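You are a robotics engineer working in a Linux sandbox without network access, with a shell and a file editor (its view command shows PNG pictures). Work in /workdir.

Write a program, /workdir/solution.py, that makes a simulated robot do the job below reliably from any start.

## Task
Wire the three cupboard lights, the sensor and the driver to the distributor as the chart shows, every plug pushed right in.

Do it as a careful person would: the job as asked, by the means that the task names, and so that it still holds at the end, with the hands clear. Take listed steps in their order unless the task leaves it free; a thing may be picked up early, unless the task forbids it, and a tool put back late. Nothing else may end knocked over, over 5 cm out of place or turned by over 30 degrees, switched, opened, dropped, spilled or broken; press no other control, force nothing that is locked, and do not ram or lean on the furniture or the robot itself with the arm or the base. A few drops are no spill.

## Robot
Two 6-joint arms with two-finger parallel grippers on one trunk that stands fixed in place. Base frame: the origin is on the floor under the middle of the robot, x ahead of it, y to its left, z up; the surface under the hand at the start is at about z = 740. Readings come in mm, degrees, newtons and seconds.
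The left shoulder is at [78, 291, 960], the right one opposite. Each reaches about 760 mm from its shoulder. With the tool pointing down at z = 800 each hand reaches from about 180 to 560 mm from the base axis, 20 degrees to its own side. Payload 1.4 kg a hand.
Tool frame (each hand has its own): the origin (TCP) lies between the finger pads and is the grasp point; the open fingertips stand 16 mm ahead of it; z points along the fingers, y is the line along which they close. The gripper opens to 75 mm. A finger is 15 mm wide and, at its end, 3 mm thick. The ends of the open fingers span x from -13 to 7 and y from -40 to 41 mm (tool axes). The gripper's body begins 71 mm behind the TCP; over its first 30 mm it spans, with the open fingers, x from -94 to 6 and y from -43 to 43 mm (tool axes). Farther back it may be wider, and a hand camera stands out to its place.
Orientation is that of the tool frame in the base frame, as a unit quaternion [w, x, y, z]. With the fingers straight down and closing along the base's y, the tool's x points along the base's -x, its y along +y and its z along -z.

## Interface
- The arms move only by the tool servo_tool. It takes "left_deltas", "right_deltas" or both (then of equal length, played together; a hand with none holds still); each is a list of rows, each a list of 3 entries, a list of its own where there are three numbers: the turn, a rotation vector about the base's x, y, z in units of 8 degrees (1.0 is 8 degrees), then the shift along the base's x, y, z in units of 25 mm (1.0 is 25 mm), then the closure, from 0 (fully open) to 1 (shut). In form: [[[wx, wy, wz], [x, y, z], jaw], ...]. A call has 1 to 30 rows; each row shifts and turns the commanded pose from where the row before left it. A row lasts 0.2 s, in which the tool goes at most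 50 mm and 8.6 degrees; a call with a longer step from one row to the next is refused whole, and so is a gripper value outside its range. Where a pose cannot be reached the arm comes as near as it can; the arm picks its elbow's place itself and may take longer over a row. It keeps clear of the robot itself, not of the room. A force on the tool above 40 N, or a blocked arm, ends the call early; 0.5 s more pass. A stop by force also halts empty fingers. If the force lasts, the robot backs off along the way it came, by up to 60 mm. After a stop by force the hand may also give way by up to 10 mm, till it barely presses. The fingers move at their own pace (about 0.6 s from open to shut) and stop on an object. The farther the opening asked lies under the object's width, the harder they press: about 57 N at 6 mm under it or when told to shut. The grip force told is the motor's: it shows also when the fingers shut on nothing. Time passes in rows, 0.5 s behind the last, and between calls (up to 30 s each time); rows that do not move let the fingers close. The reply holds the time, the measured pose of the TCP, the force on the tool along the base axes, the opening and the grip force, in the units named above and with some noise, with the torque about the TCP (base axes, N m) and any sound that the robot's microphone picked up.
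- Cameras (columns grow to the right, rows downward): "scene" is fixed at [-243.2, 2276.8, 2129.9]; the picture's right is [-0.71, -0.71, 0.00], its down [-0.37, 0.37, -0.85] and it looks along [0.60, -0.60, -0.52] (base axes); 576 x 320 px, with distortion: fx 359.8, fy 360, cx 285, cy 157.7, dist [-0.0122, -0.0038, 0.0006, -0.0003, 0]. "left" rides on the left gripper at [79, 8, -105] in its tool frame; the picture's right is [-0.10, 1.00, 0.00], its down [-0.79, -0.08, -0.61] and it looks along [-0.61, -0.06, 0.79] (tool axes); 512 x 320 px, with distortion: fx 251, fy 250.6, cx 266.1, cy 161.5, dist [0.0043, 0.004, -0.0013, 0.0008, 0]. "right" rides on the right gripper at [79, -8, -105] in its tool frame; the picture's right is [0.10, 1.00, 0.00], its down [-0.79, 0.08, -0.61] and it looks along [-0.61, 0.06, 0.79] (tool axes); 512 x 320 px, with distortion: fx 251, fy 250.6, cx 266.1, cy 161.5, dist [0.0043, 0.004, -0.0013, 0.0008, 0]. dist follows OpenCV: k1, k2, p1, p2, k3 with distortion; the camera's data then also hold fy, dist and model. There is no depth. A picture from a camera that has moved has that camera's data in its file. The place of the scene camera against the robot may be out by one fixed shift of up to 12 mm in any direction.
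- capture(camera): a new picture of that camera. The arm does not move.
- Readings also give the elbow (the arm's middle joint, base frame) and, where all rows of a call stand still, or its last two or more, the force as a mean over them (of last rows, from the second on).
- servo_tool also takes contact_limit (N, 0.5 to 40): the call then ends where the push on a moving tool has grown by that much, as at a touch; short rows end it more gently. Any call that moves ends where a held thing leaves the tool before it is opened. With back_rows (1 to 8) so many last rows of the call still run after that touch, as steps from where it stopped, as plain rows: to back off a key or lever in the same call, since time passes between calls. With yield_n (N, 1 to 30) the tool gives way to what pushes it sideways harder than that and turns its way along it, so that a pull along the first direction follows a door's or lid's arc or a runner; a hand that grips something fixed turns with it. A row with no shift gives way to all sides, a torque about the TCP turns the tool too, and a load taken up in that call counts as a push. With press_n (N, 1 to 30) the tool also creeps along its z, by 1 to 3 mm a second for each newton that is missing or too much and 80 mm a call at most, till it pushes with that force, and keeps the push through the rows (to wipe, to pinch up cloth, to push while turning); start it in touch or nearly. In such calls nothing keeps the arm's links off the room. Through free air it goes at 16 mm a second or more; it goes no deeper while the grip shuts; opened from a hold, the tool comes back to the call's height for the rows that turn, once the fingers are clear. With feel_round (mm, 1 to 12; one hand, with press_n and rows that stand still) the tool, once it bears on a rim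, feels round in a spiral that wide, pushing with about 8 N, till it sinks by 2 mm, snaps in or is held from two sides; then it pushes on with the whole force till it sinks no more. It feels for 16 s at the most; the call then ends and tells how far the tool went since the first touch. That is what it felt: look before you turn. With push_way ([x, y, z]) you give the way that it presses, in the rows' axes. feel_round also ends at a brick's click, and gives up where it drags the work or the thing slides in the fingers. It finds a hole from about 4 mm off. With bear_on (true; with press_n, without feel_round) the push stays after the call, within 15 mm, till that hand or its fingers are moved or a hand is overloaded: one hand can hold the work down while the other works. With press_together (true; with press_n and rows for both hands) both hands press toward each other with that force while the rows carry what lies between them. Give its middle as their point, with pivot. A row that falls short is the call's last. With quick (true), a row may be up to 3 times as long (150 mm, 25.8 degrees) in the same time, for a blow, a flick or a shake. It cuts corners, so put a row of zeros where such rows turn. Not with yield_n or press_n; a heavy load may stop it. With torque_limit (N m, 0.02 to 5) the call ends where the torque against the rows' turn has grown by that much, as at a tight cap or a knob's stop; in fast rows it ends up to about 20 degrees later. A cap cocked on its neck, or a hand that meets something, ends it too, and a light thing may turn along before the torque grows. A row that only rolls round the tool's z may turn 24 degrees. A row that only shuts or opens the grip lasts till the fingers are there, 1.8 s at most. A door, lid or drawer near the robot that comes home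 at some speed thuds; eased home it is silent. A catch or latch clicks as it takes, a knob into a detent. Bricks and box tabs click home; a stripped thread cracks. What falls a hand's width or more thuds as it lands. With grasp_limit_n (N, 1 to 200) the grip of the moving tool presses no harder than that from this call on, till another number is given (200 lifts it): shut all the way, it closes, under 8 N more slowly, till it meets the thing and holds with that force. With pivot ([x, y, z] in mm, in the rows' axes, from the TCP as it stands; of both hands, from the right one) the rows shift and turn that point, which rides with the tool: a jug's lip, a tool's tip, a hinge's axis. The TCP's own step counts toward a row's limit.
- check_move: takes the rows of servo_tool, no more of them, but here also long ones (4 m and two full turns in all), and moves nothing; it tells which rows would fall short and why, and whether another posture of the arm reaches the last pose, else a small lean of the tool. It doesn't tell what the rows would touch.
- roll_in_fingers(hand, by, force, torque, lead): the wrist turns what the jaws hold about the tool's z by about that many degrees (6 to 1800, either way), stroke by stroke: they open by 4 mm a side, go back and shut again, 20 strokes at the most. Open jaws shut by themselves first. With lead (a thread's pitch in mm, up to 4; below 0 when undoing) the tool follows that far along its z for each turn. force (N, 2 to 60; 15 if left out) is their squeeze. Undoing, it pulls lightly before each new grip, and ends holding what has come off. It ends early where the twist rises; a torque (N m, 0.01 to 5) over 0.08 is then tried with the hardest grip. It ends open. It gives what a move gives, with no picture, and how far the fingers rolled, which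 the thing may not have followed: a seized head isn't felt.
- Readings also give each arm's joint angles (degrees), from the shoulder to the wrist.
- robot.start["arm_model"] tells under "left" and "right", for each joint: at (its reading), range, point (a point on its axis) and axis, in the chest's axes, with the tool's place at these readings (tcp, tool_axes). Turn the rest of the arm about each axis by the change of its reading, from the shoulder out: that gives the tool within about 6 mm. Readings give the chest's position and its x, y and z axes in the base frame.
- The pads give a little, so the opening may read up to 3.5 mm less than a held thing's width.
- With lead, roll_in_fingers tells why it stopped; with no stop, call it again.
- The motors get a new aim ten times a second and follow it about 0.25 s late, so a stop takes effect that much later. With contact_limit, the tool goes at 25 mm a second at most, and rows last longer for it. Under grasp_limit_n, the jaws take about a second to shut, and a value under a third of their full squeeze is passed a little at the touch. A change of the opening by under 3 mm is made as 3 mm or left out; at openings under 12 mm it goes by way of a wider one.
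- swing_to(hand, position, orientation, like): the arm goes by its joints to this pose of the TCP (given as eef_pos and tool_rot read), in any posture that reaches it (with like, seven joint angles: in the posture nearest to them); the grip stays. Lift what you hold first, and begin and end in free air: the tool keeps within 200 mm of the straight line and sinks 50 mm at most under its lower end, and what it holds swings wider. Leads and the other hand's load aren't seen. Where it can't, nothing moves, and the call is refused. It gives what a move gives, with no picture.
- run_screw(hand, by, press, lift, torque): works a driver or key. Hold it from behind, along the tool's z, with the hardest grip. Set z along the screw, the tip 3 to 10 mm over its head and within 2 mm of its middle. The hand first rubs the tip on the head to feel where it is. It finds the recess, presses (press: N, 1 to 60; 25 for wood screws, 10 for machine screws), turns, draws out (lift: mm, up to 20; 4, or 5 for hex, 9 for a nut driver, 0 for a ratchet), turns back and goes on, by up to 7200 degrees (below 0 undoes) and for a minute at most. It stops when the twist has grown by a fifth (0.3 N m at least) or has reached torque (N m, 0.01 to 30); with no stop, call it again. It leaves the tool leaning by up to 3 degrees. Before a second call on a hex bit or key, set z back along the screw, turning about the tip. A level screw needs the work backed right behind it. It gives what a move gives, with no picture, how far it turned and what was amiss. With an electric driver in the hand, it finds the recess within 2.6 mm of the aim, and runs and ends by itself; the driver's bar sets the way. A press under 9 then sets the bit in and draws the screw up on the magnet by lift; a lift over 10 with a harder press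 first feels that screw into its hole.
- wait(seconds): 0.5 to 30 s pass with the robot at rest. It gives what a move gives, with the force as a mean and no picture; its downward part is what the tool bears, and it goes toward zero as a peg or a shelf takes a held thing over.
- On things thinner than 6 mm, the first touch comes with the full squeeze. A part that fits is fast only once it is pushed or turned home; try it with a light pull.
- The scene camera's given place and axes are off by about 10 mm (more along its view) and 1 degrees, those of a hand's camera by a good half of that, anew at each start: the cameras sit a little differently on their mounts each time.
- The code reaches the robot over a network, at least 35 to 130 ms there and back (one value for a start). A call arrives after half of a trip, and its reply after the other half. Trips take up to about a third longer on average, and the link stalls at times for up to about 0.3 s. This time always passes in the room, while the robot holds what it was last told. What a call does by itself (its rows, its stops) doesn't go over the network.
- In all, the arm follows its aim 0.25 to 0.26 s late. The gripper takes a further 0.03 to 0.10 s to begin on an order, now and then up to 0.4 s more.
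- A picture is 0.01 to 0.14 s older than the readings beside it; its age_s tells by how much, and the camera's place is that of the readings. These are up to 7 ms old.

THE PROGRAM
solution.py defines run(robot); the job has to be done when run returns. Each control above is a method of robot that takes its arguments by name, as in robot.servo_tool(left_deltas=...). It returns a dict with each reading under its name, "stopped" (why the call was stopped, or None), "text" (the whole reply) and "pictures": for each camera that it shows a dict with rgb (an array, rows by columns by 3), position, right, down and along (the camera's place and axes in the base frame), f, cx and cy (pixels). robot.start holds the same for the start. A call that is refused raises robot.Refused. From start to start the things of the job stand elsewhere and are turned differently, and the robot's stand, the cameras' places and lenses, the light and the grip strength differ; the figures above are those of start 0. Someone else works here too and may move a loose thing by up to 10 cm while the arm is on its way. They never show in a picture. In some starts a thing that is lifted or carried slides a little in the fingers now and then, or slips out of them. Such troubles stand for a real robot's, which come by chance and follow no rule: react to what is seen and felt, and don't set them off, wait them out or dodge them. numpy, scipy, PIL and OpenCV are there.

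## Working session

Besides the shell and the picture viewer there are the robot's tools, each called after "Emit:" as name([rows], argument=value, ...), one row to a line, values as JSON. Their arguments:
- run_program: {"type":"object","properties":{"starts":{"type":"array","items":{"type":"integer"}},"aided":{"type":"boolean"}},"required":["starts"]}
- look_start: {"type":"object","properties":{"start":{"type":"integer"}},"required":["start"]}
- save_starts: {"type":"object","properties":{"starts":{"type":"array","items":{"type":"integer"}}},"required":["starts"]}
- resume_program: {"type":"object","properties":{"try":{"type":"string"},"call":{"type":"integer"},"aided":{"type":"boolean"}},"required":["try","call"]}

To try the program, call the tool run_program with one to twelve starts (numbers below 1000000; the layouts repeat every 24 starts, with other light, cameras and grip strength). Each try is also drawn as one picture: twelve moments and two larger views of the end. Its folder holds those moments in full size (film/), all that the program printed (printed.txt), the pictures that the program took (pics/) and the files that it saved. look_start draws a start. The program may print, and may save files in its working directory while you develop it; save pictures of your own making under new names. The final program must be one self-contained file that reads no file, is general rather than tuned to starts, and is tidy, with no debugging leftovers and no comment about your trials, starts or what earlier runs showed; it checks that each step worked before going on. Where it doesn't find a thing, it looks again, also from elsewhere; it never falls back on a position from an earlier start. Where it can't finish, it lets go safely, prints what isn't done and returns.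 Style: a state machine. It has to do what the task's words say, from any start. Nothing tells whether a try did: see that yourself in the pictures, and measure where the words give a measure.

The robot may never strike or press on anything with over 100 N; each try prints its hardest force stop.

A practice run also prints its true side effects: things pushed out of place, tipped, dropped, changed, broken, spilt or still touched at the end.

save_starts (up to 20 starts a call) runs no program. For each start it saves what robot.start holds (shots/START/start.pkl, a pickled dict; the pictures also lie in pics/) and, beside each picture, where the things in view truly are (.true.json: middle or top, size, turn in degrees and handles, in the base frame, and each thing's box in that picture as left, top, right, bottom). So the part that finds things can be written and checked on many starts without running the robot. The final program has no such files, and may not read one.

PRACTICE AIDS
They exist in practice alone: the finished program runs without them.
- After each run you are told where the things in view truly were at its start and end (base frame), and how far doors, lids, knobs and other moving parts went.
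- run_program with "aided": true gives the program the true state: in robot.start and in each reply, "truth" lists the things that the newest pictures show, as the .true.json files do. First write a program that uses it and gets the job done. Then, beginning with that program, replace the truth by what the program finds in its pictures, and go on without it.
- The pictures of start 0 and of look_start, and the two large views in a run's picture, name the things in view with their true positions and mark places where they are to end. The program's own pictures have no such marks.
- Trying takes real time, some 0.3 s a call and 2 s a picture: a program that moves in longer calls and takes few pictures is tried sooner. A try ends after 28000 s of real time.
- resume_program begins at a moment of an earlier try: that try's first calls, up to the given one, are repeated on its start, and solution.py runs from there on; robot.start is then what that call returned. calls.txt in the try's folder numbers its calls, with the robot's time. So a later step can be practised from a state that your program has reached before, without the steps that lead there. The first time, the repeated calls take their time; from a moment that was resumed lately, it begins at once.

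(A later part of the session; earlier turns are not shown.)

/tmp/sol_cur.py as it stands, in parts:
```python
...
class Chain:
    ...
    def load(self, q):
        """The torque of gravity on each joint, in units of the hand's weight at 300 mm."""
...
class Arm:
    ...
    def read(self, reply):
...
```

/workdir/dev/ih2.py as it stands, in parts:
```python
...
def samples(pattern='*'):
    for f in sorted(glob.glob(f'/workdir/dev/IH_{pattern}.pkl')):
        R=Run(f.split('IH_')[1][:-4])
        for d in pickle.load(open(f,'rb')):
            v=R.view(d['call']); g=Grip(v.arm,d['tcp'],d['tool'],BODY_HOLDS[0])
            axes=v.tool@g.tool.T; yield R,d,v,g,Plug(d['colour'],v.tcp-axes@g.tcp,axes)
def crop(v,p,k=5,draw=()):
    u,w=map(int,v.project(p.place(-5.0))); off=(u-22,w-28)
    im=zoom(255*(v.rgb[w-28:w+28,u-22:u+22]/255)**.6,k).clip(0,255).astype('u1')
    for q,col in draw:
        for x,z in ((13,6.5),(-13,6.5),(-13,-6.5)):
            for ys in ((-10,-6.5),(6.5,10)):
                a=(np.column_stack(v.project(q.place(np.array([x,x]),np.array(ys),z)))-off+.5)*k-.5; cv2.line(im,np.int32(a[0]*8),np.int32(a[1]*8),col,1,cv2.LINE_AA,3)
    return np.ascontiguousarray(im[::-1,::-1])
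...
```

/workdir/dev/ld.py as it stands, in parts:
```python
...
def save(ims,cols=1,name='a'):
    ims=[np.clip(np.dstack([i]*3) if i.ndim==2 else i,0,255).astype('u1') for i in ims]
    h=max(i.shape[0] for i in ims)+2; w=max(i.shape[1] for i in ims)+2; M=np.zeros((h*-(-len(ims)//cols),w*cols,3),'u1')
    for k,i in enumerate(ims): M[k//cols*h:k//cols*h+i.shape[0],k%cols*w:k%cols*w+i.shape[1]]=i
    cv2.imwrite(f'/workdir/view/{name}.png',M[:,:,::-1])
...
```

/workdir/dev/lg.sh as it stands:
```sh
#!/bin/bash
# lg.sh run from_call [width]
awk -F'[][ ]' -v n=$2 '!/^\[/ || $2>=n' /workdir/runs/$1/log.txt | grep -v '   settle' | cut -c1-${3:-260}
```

View /workdir/view/a.png

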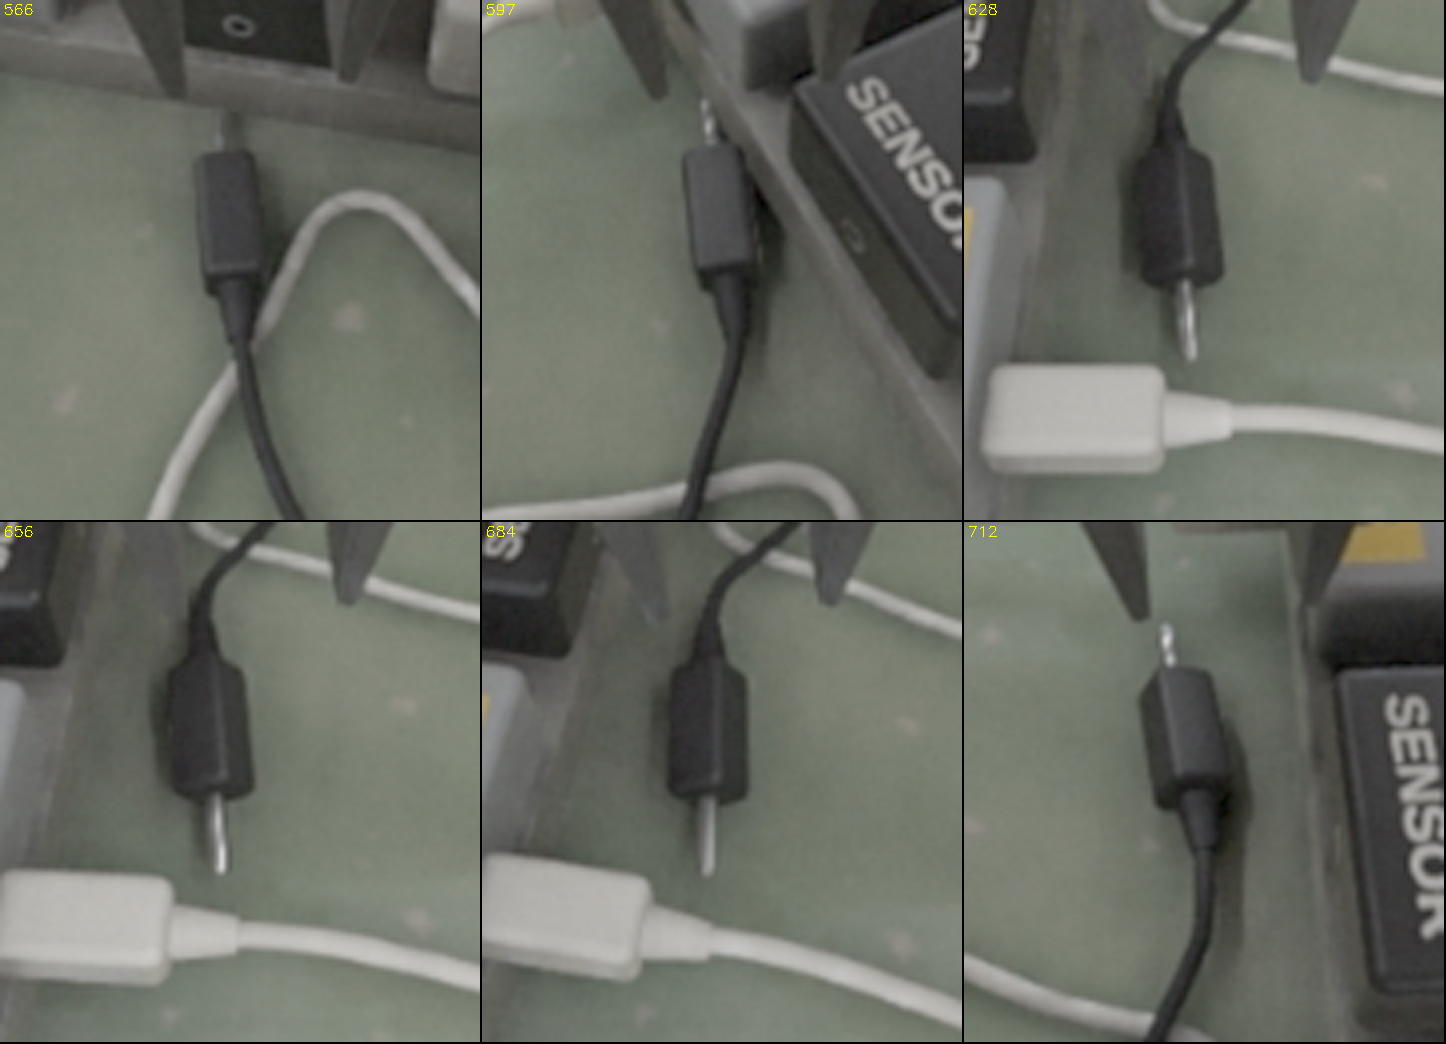

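```bash
cd /workdir && N=5 python3 dev/pu.py 019_start81 | tail -38 | cut -c1-230; dev/lg.sh 019_start81 440 200 | grep -E "plan|inspect|offsets|shut|down|TROUBLE" | head -40
```

```text
  424 (0.0, 0.5) s4 fed 7.6 1.0 -3.5 | 4:5.6,1,-4 7:5.5,2,-3 !blk 10:8.2,2,-4 !blk 13:5.1,2,-4 16:0.7,2,-2SNAP | -0.4 2.7 -3.5
81 plan black 80.0 left roll0 shut [ 0.9  0.3 -0.5]
  471 (0.0, 0.5) s3 fed 17.2 2.0 -7.2 | 4:17.4,2,-10 | 16.6 2.1 -10.6
  484 (0.0, 4.5) s8 fed 14.2 -0.2 -2.4 | 4:11.1,-0,-3 7:11.1,1,-3 10:10.9,2,-3 13:10.8,2,-3 16:10.8,2,-3 19:10.8,2,-3 !blk 22:13.8,1,-4 !blk 25:13.6,1,-4 | 10.6 0.1 -4.2
  504 (2.2, 3.5) s8 fed 17.8 9.3 3.9 | 4:17.9,10,-2 | 17.8 7.5 -4.5
  510 (-2.2, 3.5) s1 fed 13.7 2.0 -1.9 | 4:11.3,2,-2 7:11.5,3,-2 10:11.4,4,-2 13:11.3,4,-2 16:11.1,4,-2 19:11.1,4,-2 22:11.2,4,-2 !blk 25:14.1,3,-2 | 10.7 2.8 -2.7
  530 (0.0, 8.0) s8 fed 16.0 8.5 5.5 | 4:16.7,9,-0 | 16.1 8.2 -1.7
81 plan black 80.0 left roll0 shut [1.  0.9 0.2]
  580 (0.0, 0.5) s8 fed 14.2 2.1 -4.9 | 4:14.4,3,-8 | 13.2 3.2 -9.1
  593 (0.0, 4.5) s8 fed 12.0 0.3 -1.1 | 4:11.9,1,-1 7:12.0,1,-1 10:12.0,2,-1 13:11.8,2,-1 16:11.6,3,-1 19:11.1,2,-1 22:10.9,2,-1 !blk 25:13.9,2,-2 | 10.6 1.0 -2.0
  610 (2.2, 3.5) s5 fed 11.6 -1.5 -0.1 | 4:12.0,-1,-0 7:12.1,-1,0 10:12.2,0,1 13:11.9,0,1 16:11.5,0,0 19:11.5,0,0 22:11.5,0,0 !blk 25:13.5,-0,-0 | 9.6 -0.2 -0.5
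  629 (-2.2, 3.5) s7 fed 13.7 -2.1 -2.5 | 4:13.7,-1,-7 | 12.4 -0.3 -8.8
  636 (0.0, 8.0) s2 fed 11.5 0.6 -3.8 | 4:11.9,1,-4 7:11.9,2,-4 10:11.9,2,-4 13:11.8,2,-4 16:11.3,2,-4 19:11.4,2,-4 22:11.1,2,-4 !blk 25:13.3,2,-5 | 9.8 1.6 -4.7
81 plan black 80.0 left roll0 shut [ 1.9 -0.2  0.6]
  687 (0.0, 0.5) s1 fed 15.8 -0.1 -6.1 | 4:16.1,0,-9 | 15.0 0.9 -9.3
  700 (0.0, 4.5) s8 fed 13.7 0.1 -1.2 | 4:13.8,1,-1 7:13.9,2,-1 10:14.1,2,-0 13:13.6,2,-1 | 12.9 0.3 -1.3
  711 (2.2, 3.5) s3 fed 13.9 -1.6 -0.3 | 4:13.9,-1,-0 7:14.2,-0,-0 10:14.1,0,0 13:13.5,0,0 | 12.9 -1.2 -0.9
  724 (-2.2, 3.5) s5 fed 15.7 1.1 -7.0 | 4:15.9,2,-11 | 14.5 2.6 -11.6
  733 (0.0, 8.0) s4 fed 13.7 0.4 -4.3 | 4:13.7,1,-4 7:13.9,2,-4 10:13.9,2,-4 13:13.8,2,-4 | 13.0 0.8 -4.9
81 plan black 80.0 left roll0 shut [-1.1 -0.3 -0.2]
  782 (0.0, 0.5) s3 fed 13.3 1.4 -5.0 | 4:13.4,2,-9 | 12.2 3.0 -9.0
  790 (0.0, 4.5) s3 fed 11.2 0.2 -1.3 | 4:10.8,0,-1 7:11.0,1,-1 10:11.1,2,-1 13:11.0,2,-1 16:10.7,2,-1 19:10.5,2,-1 22:10.5,2,-1 !blk 25:12.8,2,-2 | 9.6 1.1 -2.3
  810 (2.2, 3.5) s8 fed 11.1 -1.8 -0.4 | 4:11.2,-2,-1 7:11.2,-1,0 10:11.4,-0,0 13:11.2,-0,0 16:10.7,0,0 19:10.7,0,-0 22:10.6,0,-0 !blk 25:12.8,-1,-0 | 9.7 -1.7 -1.0
  830 (-2.2, 3.5) s8 fed 10.9 2.0 -0.0 | 4:10.9,2,-0 7:11.1,3,0 10:11.0,4,1 13:10.9,4,1 16:10.7,4,0 19:10.6,4,0 22:10.0,4,0 !blk 25:12.7,4,-0 | 9.4 3.0 -0.5
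  847 (0.0, 8.0) s5 fed 11.2 -0.2 -4.4 | 4:10.8,0,-4 7:11.0,1,-4 10:10.9,2,-4 13:10.9,2,-4 16:10.9,2,-4 19:10.8,2,-4 22:10.1,2,-4 !blk 25:12.7,2,-5 | 9.5 0.8 -5.0
81 plan black 80.0 left roll0 shut [-1.3  0.7 -0.6]
  900 (0.0, 0.5) s3 fed 13.7 0.9 -7.4 | 4:14.0,1,-8 | 13.0 1.9 -8.3
  907 (0.0, 4.5) s2 fed 11.7 0.8 -0.7 | 4:11.7,1,-1 7:11.8,2,-0 10:11.2,3,0 13:11.2,3,-0 16:11.2,3,-0 19:10.7,3,0 22:10.8,3,-0 !blk 25:13.3,2,-1 | 9.8 1.9 -0.8
  921 (2.2, 3.5) s2 fed 11.6 -1.5 0.7 | 4:11.6,-1,0 7:11.7,-0,1 10:11.6,1,1 13:11.4,1,1 16:11.0,1,1 19:11.0,0,1 22:10.7,1,1 !blk 25:13.3,0,0 | 9.7 -0.1 -0.2
  941 (-2.2, 3.5) s8 fed 13.8 5.3 -3.7 | 4:14.1,6,-8 | 13.6 6.3 -8.8
  954 (0.0, 8.0) s8 fed 11.4 0.8 -3.4 | 4:11.7,1,-4 7:11.6,2,-3 10:11.3,2,-3 13:11.2,3,-3 16:10.9,3,-3 19:10.9,3,-3 22:10.8,2,-3 !blk 25:13.2,2,-4 | 9.9 1.7 -4.2
81 plan black 80.0 left roll0 shut [-0.2  0.7  0.5]
  1007 (0.0, 0.5) s4 fed 14.4 0.3 -6.2 | 4:14.9,1,-8 | 13.7 1.4 -8.1
  1016 (0.0, 4.5) s4 fed 12.8 0.1 -0.6 | 4:12.2,1,-1 7:12.5,1,-0 10:12.2,2,0 13:12.3,2,0 16:11.8,2,-0 19:11.5,2,-0 22:11.6,2,-0 !blk 25:14.5,2,-1 | 10.9 1.3 -0.5
  1036 (2.2, 3.5) s8 fed 14.9 8.2 -3.7 | 4:15.1,8,-9 | 14.9 7.8 -9.7
  1046 (-2.2, 3.5) s5 fed 14.3 -0.2 -6.2 | 4:14.7,0,-10 | 13.1 1.1 -11.0
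  1053 (0.0, 8.0) s2 fed 12.4 0.2 -3.5 | 4:12.4,1,-4 7:12.6,1,-4 10:12.7,2,-3 13:12.5,2,-3 | 11.8 0.4 -3.9
81 plan black 80.0 left roll0 shut [ 1.4 -0.8  0.2]
[450 732s] plan black [-35.  84.] 32 to 80.0 left cost 0.2 z [ 0.5   0.   -0.87]   along -3 roll 0 goal None
[453 739s] inspect [(array([-0.43, -2.12,  0.  ]), -14.0, 1.54, 1.09)]
[453 739s] plan black [-34.  82.] 18 to 80.0 left cost 0.2 z [ 0.5   0.   -0.87]   along -3 roll 0 goal None
[461 750s] down [0.35 0.02 0.23] [-1.6  1.8  1.7]
[462 752s] shut [ 0.92  0.31 -0.48] [ 0.18 -0.2  -0.31] 12.2 [ 0.6 -0.3  2.9]
[466 759s] offsets [(16.0, array([ 1.5, -1.2]))]
[534 875s] TROUBLE INSERT the plug does not go home
[558 911s] plan black [-97. 125.] 19 to 80.0 left cost 0.2 z [ 0.5   0.   -0.87]   along -3 roll 0 goal None
[561 919s] inspect [(array([-0.12, -2.09,  0.  ]), -4.0, 1.56, 0.53)]
[561 919s] plan black [-97. 123.] 15 to 80.0 left cost 0.2 z [ 0.5   0.   -0.87]   along -3 roll 0 goal None
[565 925s] down [0.25 0.4  0.34] [0.8 0.4 0.5]
[566 927s] shut [1.   0.92 0.23] [-0.01 -0.02 -0.05] 12.0 [0.  0.4 2.7]
[570 934s] offsets [(16.0, array([ 0.4, -1.1]))]
[647 1061s] TROUBLE INSERT the plug does not go home
[671 1095s] plan black [-71. 106.] 8 to 80.0 left cost 0.2 z [ 0.5   0.   -0.87]   along -3 roll 0 goal None
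[674 1102s] inspect [(array([-0.34, -0.99,  0.  ]), 0.5, 1.63, 0.74)]
[674 1102s] plan black [-72. 105.] 8 to 80.0 left cost 0.2 z [ 0.5   0.   -0.87]   along -3 roll 0 goal None
[678 1109s] down [-1.25  1.35 -0.57] [-0.2  0.1  0.8]
[680 1111s] shut [ 1.89 -0.22  0.63] [-0.43 -0.65 -0.23] 12.2 [ 0.5 -0.2  0.5]
[684 1118s] offsets [(16.0, array([ 0.4, -1.5]))]
[740 1198s] TROUBLE INSERT the plug does not go home
[763 1235s] plan black [-90. 117.] 11 to 80.0 left cost 0.2 z [ 0.5   0.   -0.87]   along -3 roll 0 goal None
[766 1242s] inspect [(array([-0.29, -1.47,  0.  ]), -3.0, 1.63, 0.76)]
[766 1242s] plan black [-90. 116.] 8 to 80.0 left cost 0.2 z [ 0.5   0.   -0.87]   along -3 roll 0 goal None
[771 1250s] down [ 0.09  1.15 -1.02] [-0.3  1.3  1.7]
[773 1252s] shut [-1.1  -0.28 -0.21] [ 0.61 -0.88  0.11] 12.0 [0.8 0.2 1.3]
[777 1260s] offsets [(16.0, array([ 0.7, -1.1]))]
[858 1400s] TROUBLE INSERT the plug does not go home
[882 1436s] plan black [-77. 146.] 8 to 80.0 left cost 0.2 z [ 0.5   0.   -0.87]   along -3 roll 0 goal None
[885 1443s] inspect [(array([ 0.77, -1.56,  0.  ]), -2.0, 1.68, 0.75)]
[885 1443s] plan black [-76. 144.] 6 to 80.0 left cost 0.2 z [ 0.5   0.   -0.87]   along -3 roll 0 goal None
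[890 1451s] down [-1.06  1.41 -0.29] [-0.3 -0.1  1.3]
[891 1452s] shut [-1.32  0.66 -0.64] [ 0.1   0.15 -0.1 ] 12.0 [-0.3  1.3  2.2]
[895 1460s] offsets [(16.0, array([-0.3, -1.5]))]
[965 1580s] TROUBLE INSERT the plug does not go home
[989 1615s] plan black [-73. 106.] 6 to 80.0 left cost 0.2 z [ 0.5   0.   -0.87]   along -3 roll 0 goal None
[992 1622s] inspect [(array([ 0.4 , -1.04,  0.  ]), -4.0, 1.67, 0.77)]
[992 1622s] plan black [-72. 105.] 2 to 80.0 left cost 0.2 z [ 0.5   0.   -0.87]   along -3 roll 0 goal None
[996 1629s] down [0.01 0.52 0.86] [-0.1  0.8  1.3]
[997 1630s] shut [-0.15  0.66  0.54] [-0.17 -0.07  0.08] 12.0 [-0.5 -0.3  3.5]
```

```bash
cd /workdir && N=5 python3 dev/pu.py 019_start77 | tail -8 | cut -c1-250; dev/lg.sh 019_start77 590 200 | head -40
```

```text
77 plan white 297.0 left roll0 shut [-0.2  0.1  0.6]
  484 (0.0, 0.5) s3 fed 9.0 -0.4 -0.7 | 4:6.9,-0,-1 7:6.8,0,-0 10:6.0,1,-0 13:1.7,1,-0SNAP | 0.8 -0.5 -0.9
77 plan black 80.0 left roll0 shut [-0.3 -0.6 -1.2]
  533 (0.0, 0.5) s7 fed 9.8 -0.1 0.2 | 4:6.3,-0,-0 7:5.5,-0,-0 10:5.4,-0,0 13:1.3,-0,0SNAP | -0.5 0.9 -0.5
77 plan black 139.0 left roll0 shut [0.1 0.1 0.3]
  579 (0.0, 0.5) s2 fed 13.1 -0.4 -0.7 | 4:12.9,1,-1 7:13.4,-0,-1 10:13.6,-1,-1 13:13.5,-1,-1 | 12.9 -1.2 -1.0
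  589 (0.0, 4.5) s2 fed 11.2 -0.2 -4.0 | 4:8.8,1,-4 7:8.9,-0,-4 10:7.9,-0,-4 13:7.3,-0,-4 16:6.6,0,-4 19:5.6,-0,-4 !blk 22:8.5,1,-5 !blk 25:8.5,1,-5 | 5.0 0.5 -5.5
  604 (2.2, 3.5) s2 fed 6.4 -2.7 -3.3 | 4:6.1,-1,-4 7:6.8,-2,-3 10:7.0,-2,-3 13:6.9,-2,-3 16:6.9,-2,-3 19:6.8,-2,-3 22:6.8,-2,-3 !blk 25:9.2,-1,-4 | 5.2 -0.6 -3.9
[590 957s]   fed [11.25 -0.18 -3.99] [-4.5  1.5 -0.3]
[591 959s]   push 4.0 [ 8.83  1.   -4.49] [-3.  -0.2  0.4] 
[592 960s]   push 7.0 [ 8.87 -0.28 -4.24] [-9.2  0.3 -0.2] 
[593 962s]   push 10.0 [ 7.89 -0.06 -3.67] [-13.8   2.2   0.4] 
[594 964s]   push 13.0 [ 7.35 -0.07 -3.86] [-13.6   2.2   0.9] 
[595 967s]   push 16.0 [ 6.62  0.09 -4.  ] [-14.7   1.7   1.3] 
[596 970s]   push 19.0 [ 5.59 -0.26 -4.1 ] [-15.   3.   2.] 
[597 973s]   stopped: stopped in row 9 (left hand): the arm was blocked; the commanded pose is now the measured one
[597 973s]   push 22.0 [ 8.5   1.08 -5.05] [-1.2  0.2 -3. ] 
[598 976s]   stopped: stopped in row 15 (left hand): the arm was blocked; the commanded pose is now the measured one
[598 976s]   push 25.0 [ 8.51  1.3  -4.98] [-0.4  0.  -5.6] 
[599 977s]   eased [ 5.    0.51 -5.49] [-0.2 -0.2  2. ] 11.9
[604 986s]   stopped: stopped in row 4 (left hand): the force on the tool passed its limit at 40 N (the readings are from after the 
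[604 986s] probe (2.2, 3.5)
[605 988s]   fed [ 6.38 -2.66 -3.27] [-6.   1.1 -0.6]
[606 989s]   push 4.0 [ 6.1  -1.21 -3.59] [-0.9 -0.2 -0.1] 
[607 990s]   push 7.0 [ 6.83 -2.37 -3.18] [-3.6 -0.7 -2.2] 
[608 992s]   push 10.0 [ 6.99 -2.35 -2.73] [-6.2  0.7 -4.7] 
[609 994s]   push 13.0 [ 6.92 -2.45 -2.71] [-8.4  0.7 -3.3] 
[610 997s]   push 16.0 [ 6.86 -2.45 -2.77] [-6.9 -0.6 -1.5] 
[611 1000s]   push 19.0 [ 6.85 -2.39 -2.69] [-7.2 -0.4 -2.6] 
[612 1005s]   push 22.0 [ 6.8  -2.39 -2.75] [-9.1  0.1 -1.2] 
[613 1007s]   stopped: stopped in row 11 (left hand): the arm was blocked; the commanded pose is now the measured one
[613 1007s]   push 25.0 [ 9.15 -1.03 -3.56] [-0.1  0.  -3.5] 
[614 1008s]   eased [ 5.16 -0.62 -3.89] [-0.7 -1.5  1.7] 11.9
[621 1020s]   stopped: stopped in row 3 (left hand): the held thing left the tool; the commanded pose is now the measured one
[621 1020s] TROUBLE INSERT the plug has slipped out
[621 1020s] == RECOVER
[623 1023s] == SCAN
[640 1044s] scan white 0 []
[640 1044s] scan black 1 []
[640 1044s] scan red 1 [([-88.0, -148.0], 34, 1.4, 1.6)]
[640 1044s] == CHOOSE
[640 1044s] margin inf [69. 69.  8. 68. 66. 68. 69. 18. 66. 69. 68. 15. 68. 66. 36.]
[640 1044s] == SCAN
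[657 1066s] scan white 0 []
[657 1066s] scan black 1 []
[657 1066s] scan red 1 [([-87.0, -147.0], 37, 1.5, 1.7)]
[657 1066s] == CHOOSE
[657 1066s] margin inf [69. 69.  8. 68. 66. 68. 69. 18. 66. 69. 68. 15. 68. 66. 36.]
```

```bash
cd /workdir && G=0.6 python3 dev/pic.py 019_start81 3 3 466@170,90,340,260 570@170,90,340,260 684@170,90,340,260 453@170,130,340,300 561@170,130,340,300 674@170,130,340,300; cat dev/ih2.py dev/ihx.py | cut -c1-260
```

```text
exec(open('/workdir/dev/lr.py').read())
import glob
def samples(pattern='*'):
    for f in sorted(glob.glob(f'/workdir/dev/IH_{pattern}.pkl')):
        R=Run(f.split('IH_')[1][:-4])
        for d in pickle.load(open(f,'rb')):
            v=R.view(d['call']); g=Grip(v.arm,d['tcp'],d['tool'],BODY_HOLDS[0])
            axes=v.tool@g.tool.T; yield R,d,v,g,Plug(d['colour'],v.tcp-axes@g.tcp,axes)
def crop(v,p,k=5,draw=()):
    u,w=map(int,v.project(p.place(-5.0))); off=(u-22,w-28)
    im=zoom(255*(v.rgb[w-28:w+28,u-22:u+22]/255)**.6,k).clip(0,255).astype('u1')
    for q,col in draw:
        for x,z in ((13,6.5),(-13,6.5),(-13,-6.5)):
            for ys in ((-10,-6.5),(6.5,10)):
                a=(np.column_stack(v.project(q.place(np.array([x,x]),np.array(ys),z)))-off+.5)*k-.5; cv2.line(im,np.int32(a[0]*8),np.int32(a[1]*8),col,1,cv2.LINE_AA,3)
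    return np.ascontiguousarray(im[::-1,::-1])
if __name__=='__main__':
    out=[]
    for R,d,v,g,p in samples(sys.argv[1]):
        im=crop(v,p,4,[(p,(255,255,0))]); cv2.putText(im,f"{R.name[-2:]} {d['call']}",(2,12),0,.45,(255,255,0)); out.append(im)
    save(out[:32],8,'b')
"""ihx.py run... : replays runs with their own code; pickles the in-hand views with their grips to dev/IH_run.pkl"""
import sys,types,os,pickle,numpy as np
for run in sys.argv[1:]:
    d='/workdir/runs/'+run; src=open(d+'/solution.py').read(); src=src[:src.index('# ---- development hooks')]+open('/workdir/dev/hooks.py').read()
    m=types.ModuleType('sol'); exec(compile(src,'old','exec'),m.__dict__); m.print=lambda *a:None
    out=[]; so=m.Job.socket_offset
    def hook(self,view,*a):
        out.append(dict(call=len(m._CALLS),colour=self.end.colour,socket=self.socket,tcp=self.grip.tcp,tool=self.grip.tool,rgb=view.rgb.copy()))
        return so(self,view,*a)
    m.Job.socket_offset=hook
    try: m._run(m._Rec(None,(d,10**6)))
    except m._End: print('ended early',len(m._CALLS))
    pickle.dump(out,open(f'/workdir/dev/IH_{run}.pkl','wb')); print(run,len(out))
```

View /workdir/view/a.png

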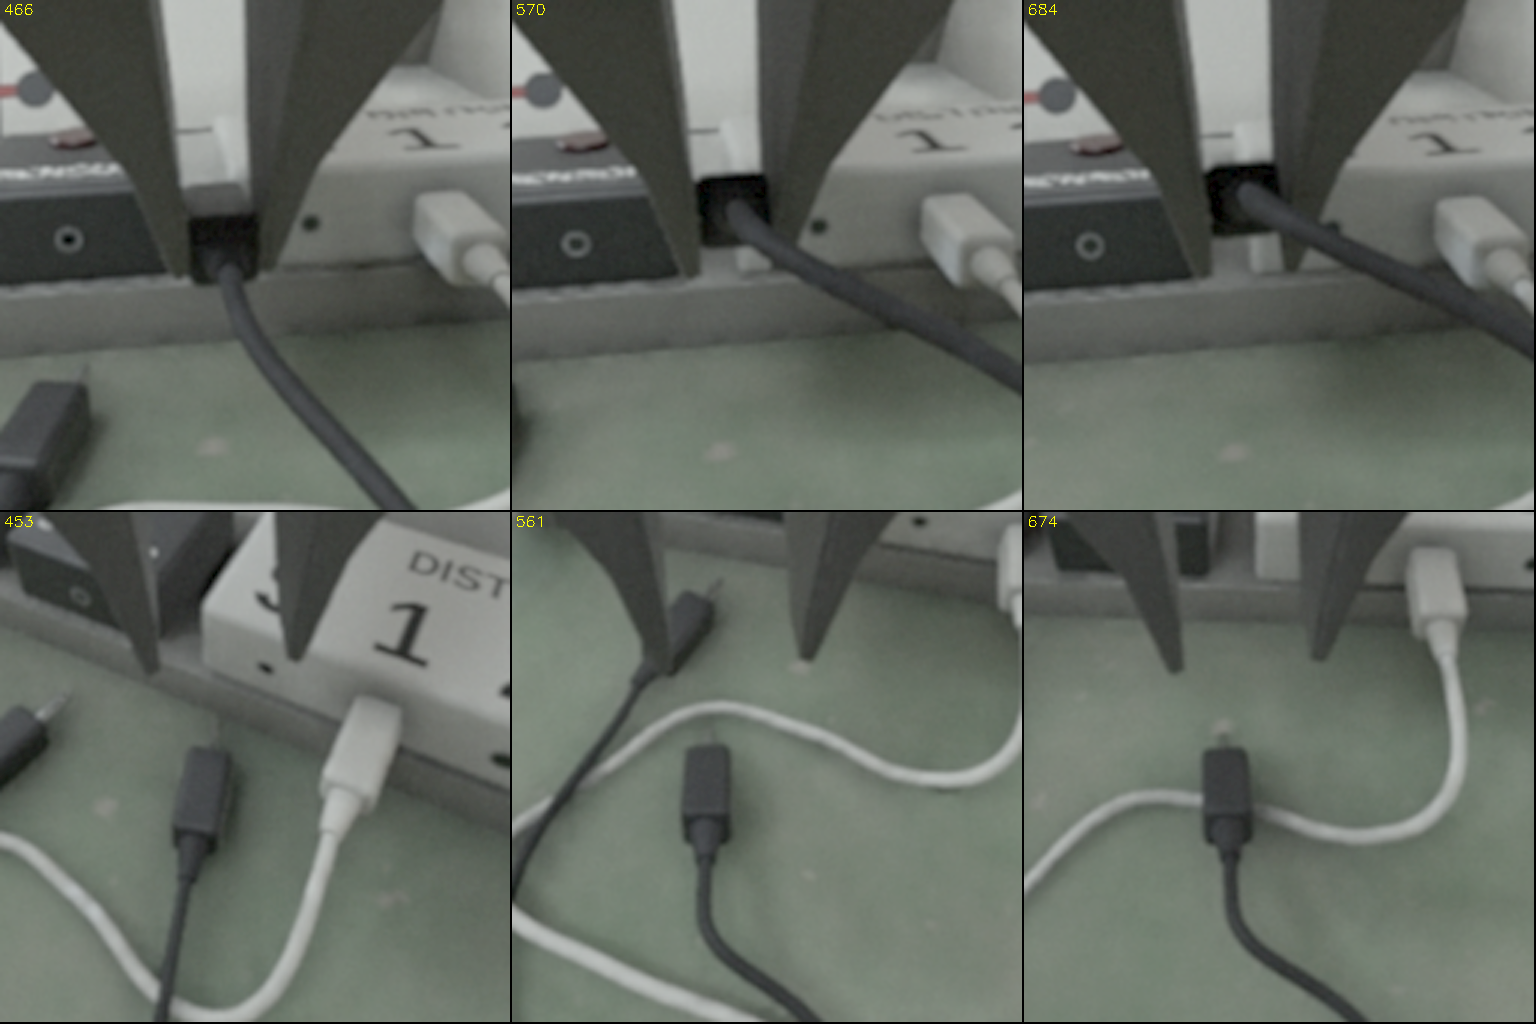

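```bash
cd /workdir
sed -i 's/socket=self.socket,/socket=self.step.socket,gap=view.gap,/' dev/ihx.py && (time python3 dev/ihx.py 019_start72 019_start73 019_start75 019_start76 019_start77 019_start78 > /tmp/a.txt 2>&1 & python3 dev/ihx.py 019_start79 019_start80 019_start81 019_start82 019_start84 019_start85 > /tmp/b.txt 2>&1; wait; cat /tmp/a.txt /tmp/b.txt)
```

```text
019_start72 9
019_start73 9
019_start75 7
019_start76 3
019_start77 8
019_start78 9
019_start79 0
019_start80 9
ended early 1105
019_start81 13
019_start82 9
019_start84 9
019_start85 4
real	6m33.994s
user	6m29.395s
sys	0m4.251s
```

```bash
cd /workdir && cat dev/ld.py; sed -n 1,75p src/c_calibration.py
```

```text
import sys; sys.path.insert(0,'/workdir/dev')
from rp import *
import time,json
m=module(); globals().update({k:v for k,v in m.__dict__.items() if not k.startswith('_')})
def load(s):
    D=pickle.load(open(f'/workdir/dev/D{s}.pkl','rb'))
    for v in D['V']: v.log=np.log(v.rgb.astype(np.float32)+10)
    return D['V'],D['board'],D['arms']
def save(ims,cols=1,name='a'):
    ims=[np.clip(np.dstack([i]*3) if i.ndim==2 else i,0,255).astype('u1') for i in ims]
    h=max(i.shape[0] for i in ims)+2; w=max(i.shape[1] for i in ims)+2; M=np.zeros((h*-(-len(ims)//cols),w*cols,3),'u1')
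    for k,i in enumerate(ims): M[k//cols*h:k//cols*h+i.shape[0],k%cols*w:k%cols*w+i.shape[1]]=i
    cv2.imwrite(f'/workdir/view/{name}.png',M[:,:,::-1])
def zoom(i,k): return cv2.resize(np.ascontiguousarray(i),None,fx=k,fy=k,interpolation=cv2.INTER_CUBIC)
# ----------------------------------------------------------------------------------------------------------------
# Calibration: the cameras' mounts from the fingertips, the arms' models from marks seen in several pictures
# ----------------------------------------------------------------------------------------------------------------

TIP_HALF_THICKNESS = 1.8
BOX_TOP = TABLE + 44.0
SLACK_SPREAD = vec([0.5] * 3, [math.radians(0.12)] * 3)
WORK_AREA = Grid((840, 620, TABLE), (-1, 0, 0), (0, -1, 0), (700, 1240))


def find_mount(arm, views):
    """Moves the arm's camera to where both open fingertips are seen as they are. Tells whether they were found."""
    view, zoom = views[-1], 4
    brightest = np.max([v.rgb.mean(2, dtype=np.float32) for v in views], 0)
    tips = np.array([FINGERTIP + [0, side * (view.gap / 2 + TIP_HALF_THICKNESS), 0] for side in (-1, 1)])
    pixels = []
    for u, v in zip(*view.project(view.tcp + tips @ view.tool.T)):
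        corner = np.array([int(u) - 36, int(v) - 36])
        patch = cv2.resize(brightest[corner[1]:corner[1] + 90, corner[0]:corner[0] + 72], None, fx=zoom, fy=zoom,
                           interpolation=cv2.INTER_CUBIC)
        dark = np.percentile(patch[-10 * zoom:], 10)
        light = min(np.percentile(patch[:14 * zoom], 5), dark + 70.0)
        labels = ndimage.label(patch < 0.5 * (dark + light))[0]
        bottom = labels[-1][labels[-1] > 0]
        if light < dark + 20 or not len(bottom):
            return False
        rows, columns = np.nonzero(labels == np.bincount(bottom).argmax())
        top = rows.min()
        if top < 6 * zoom or not 4 * zoom < np.sum(rows == top + 3 * zoom) < 12 * zoom:
            return False
        pixels.append(corner + (np.array([columns[rows <= top + zoom].mean(), top - 0.5]) + 0.5) / zoom - 0.5)
    rays = np.c_[view.undistort(pixels), np.ones(2)] @ arm.lens_axes.T
    across = [np.eye(3) - np.outer(ray, ray) / (ray @ ray) for ray in rays]
    eye = np.linalg.solve(sum(across), sum(a @ tip for a, tip in zip(across, tips)))
    note('tips', np.round(pixels, 1).tolist(), eye - arm.told_eye, [norm(a @ (tip - eye)).round(2) for a, tip in zip(across, tips)])  #DBG
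    if norm(eye - arm.told_eye) > 20 or max(norm(a @ (tip - eye)) for a, tip in zip(across, tips)) > 1.5:
        return False
    arm.eye, arm.hand_margin = eye, 4
    return True


class Marks:
    """The distinct spots in one picture: specks on the table and print on the boxes."""

    def __init__(self, view):
        self.view = view
        grid = WORK_AREA
        points = grid.points()[::4, ::4]
        near = view.sample(points)[1] & (norm(points - view.eye, 2) < 2.6 * (view.eye[2] - TABLE))
        self.pixels, self.places = np.zeros((0, 2)), np.zeros((0, 3))
        self.looks, self.on_table = np.zeros((0, 128), np.float32), np.zeros(0, bool)
        if near.sum() < 100:
            return
        (top, bottom), (left, right) = [4 * np.array([index.min(), index.max()]) for index in np.nonzero(near)]
        grid = Grid(grid.place(top, left), grid.down, grid.right, (bottom - top + 1, right - left + 1))
        points = grid.points()
        colour, seen = view.sample(points, blur(view.log, 0.6))
        seen &= norm(points - view.eye, 2) < 2.6 * (view.eye[2] - TABLE)
        weight = seen.astype(np.float32)
        grey = colour.mean(2)
        relief = (grey - masked_blur(grey, weight, 10)) * weight
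        image = np.uint8(128 + 127 * np.tanh(4 * relief))
        table = shrink(table_mask(colour, seen) & (np.abs(blur(relief, 2)) < 0.15), 6)
        sift = cv2.SIFT_create(0, 3, 0.015, 8, 1.6)
        found = {spot.pt: spot for spot in sift.detect(image, shrink(seen, 4).astype(np.uint8)) if spot.size < 12}
        ranked = sorted(found.values(), key=lambda spot: -spot.response)
        plain = [spot for spot in ranked if table[int(spot.pt[1]), int(spot.pt[0])]][:250]
        spots = plain + [spot for spot in ranked if not table[int(spot.pt[1]), int(spot.pt[0])]][:200]
        if not spots:
            return
        for spot in spots:
            spot.angle = 0
        spots, self.looks = sift.compute(image, spots)
        columns, rows = np.transpose([spot.pt for spot in spots]) - 0.25
        self.on_table = table[rows.astype(int), columns.astype(int)]
```

```bash
cd /workdir && cat > dev/ih3.py <<'EOF'
exec(open('/workdir/dev/ih2.py').read().split("if __name__")[0])
S=list(samples('*'))
for R,d,v,g,p in S: v.log=None; d.pop('rgb')
pickle.dump([(R.name,d,v,g,p) for R,d,v,g,p in S],open('/workdir/dev/IHALL.pkl','wb'))
out=[]
for R,d,v,g,p in S:
    if d['colour']=='black':
        im=crop(v,p,4,[(p,(255,255,0))]); cv2.putText(im,f"{R.name[-2:]} {d['call']}",(2,12),0,.45,(255,255,0)); out.append(im)
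print(len(S),len(out))
save(out[:36],9,'b')
EOF
python3 dev/ih3.py
```

```text
181 37
```

View /workdir/view/b.png

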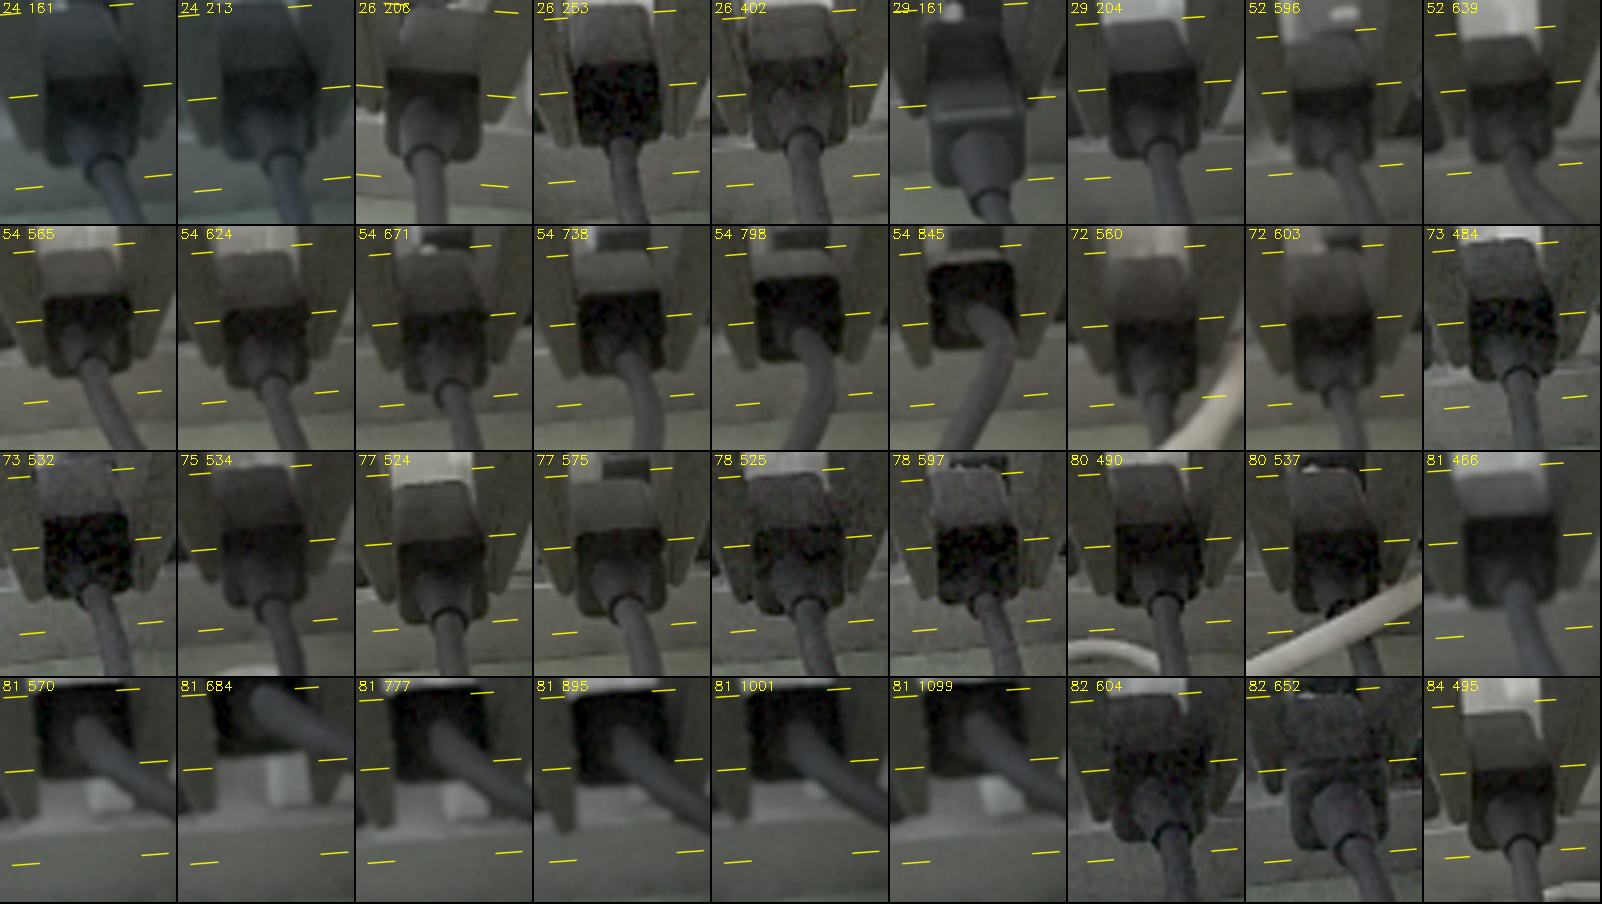

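```bash
cd /workdir && cat > dev/ih4.py <<'EOF'
exec(open('/workdir/dev/ih2.py').read().split("if __name__")[0])
S=pickle.load(open('/workdir/dev/IHALL.pkl','rb'))
out=[]
for i,(n,d,v,g,p) in enumerate(S):
    if d['colour']=='red' and i%2 or d['colour']=='white' and i%4==0:
        im=crop(v,p,3,[(p,(255,255,0))]); cv2.putText(im,f"{n[-2:]} {d['call']}",(2,12),0,.45,(255,255,0)); out.append(im)
save(out[:48],12,'b')
EOF
python3 dev/ih4.py
```

```text
(no output)
```

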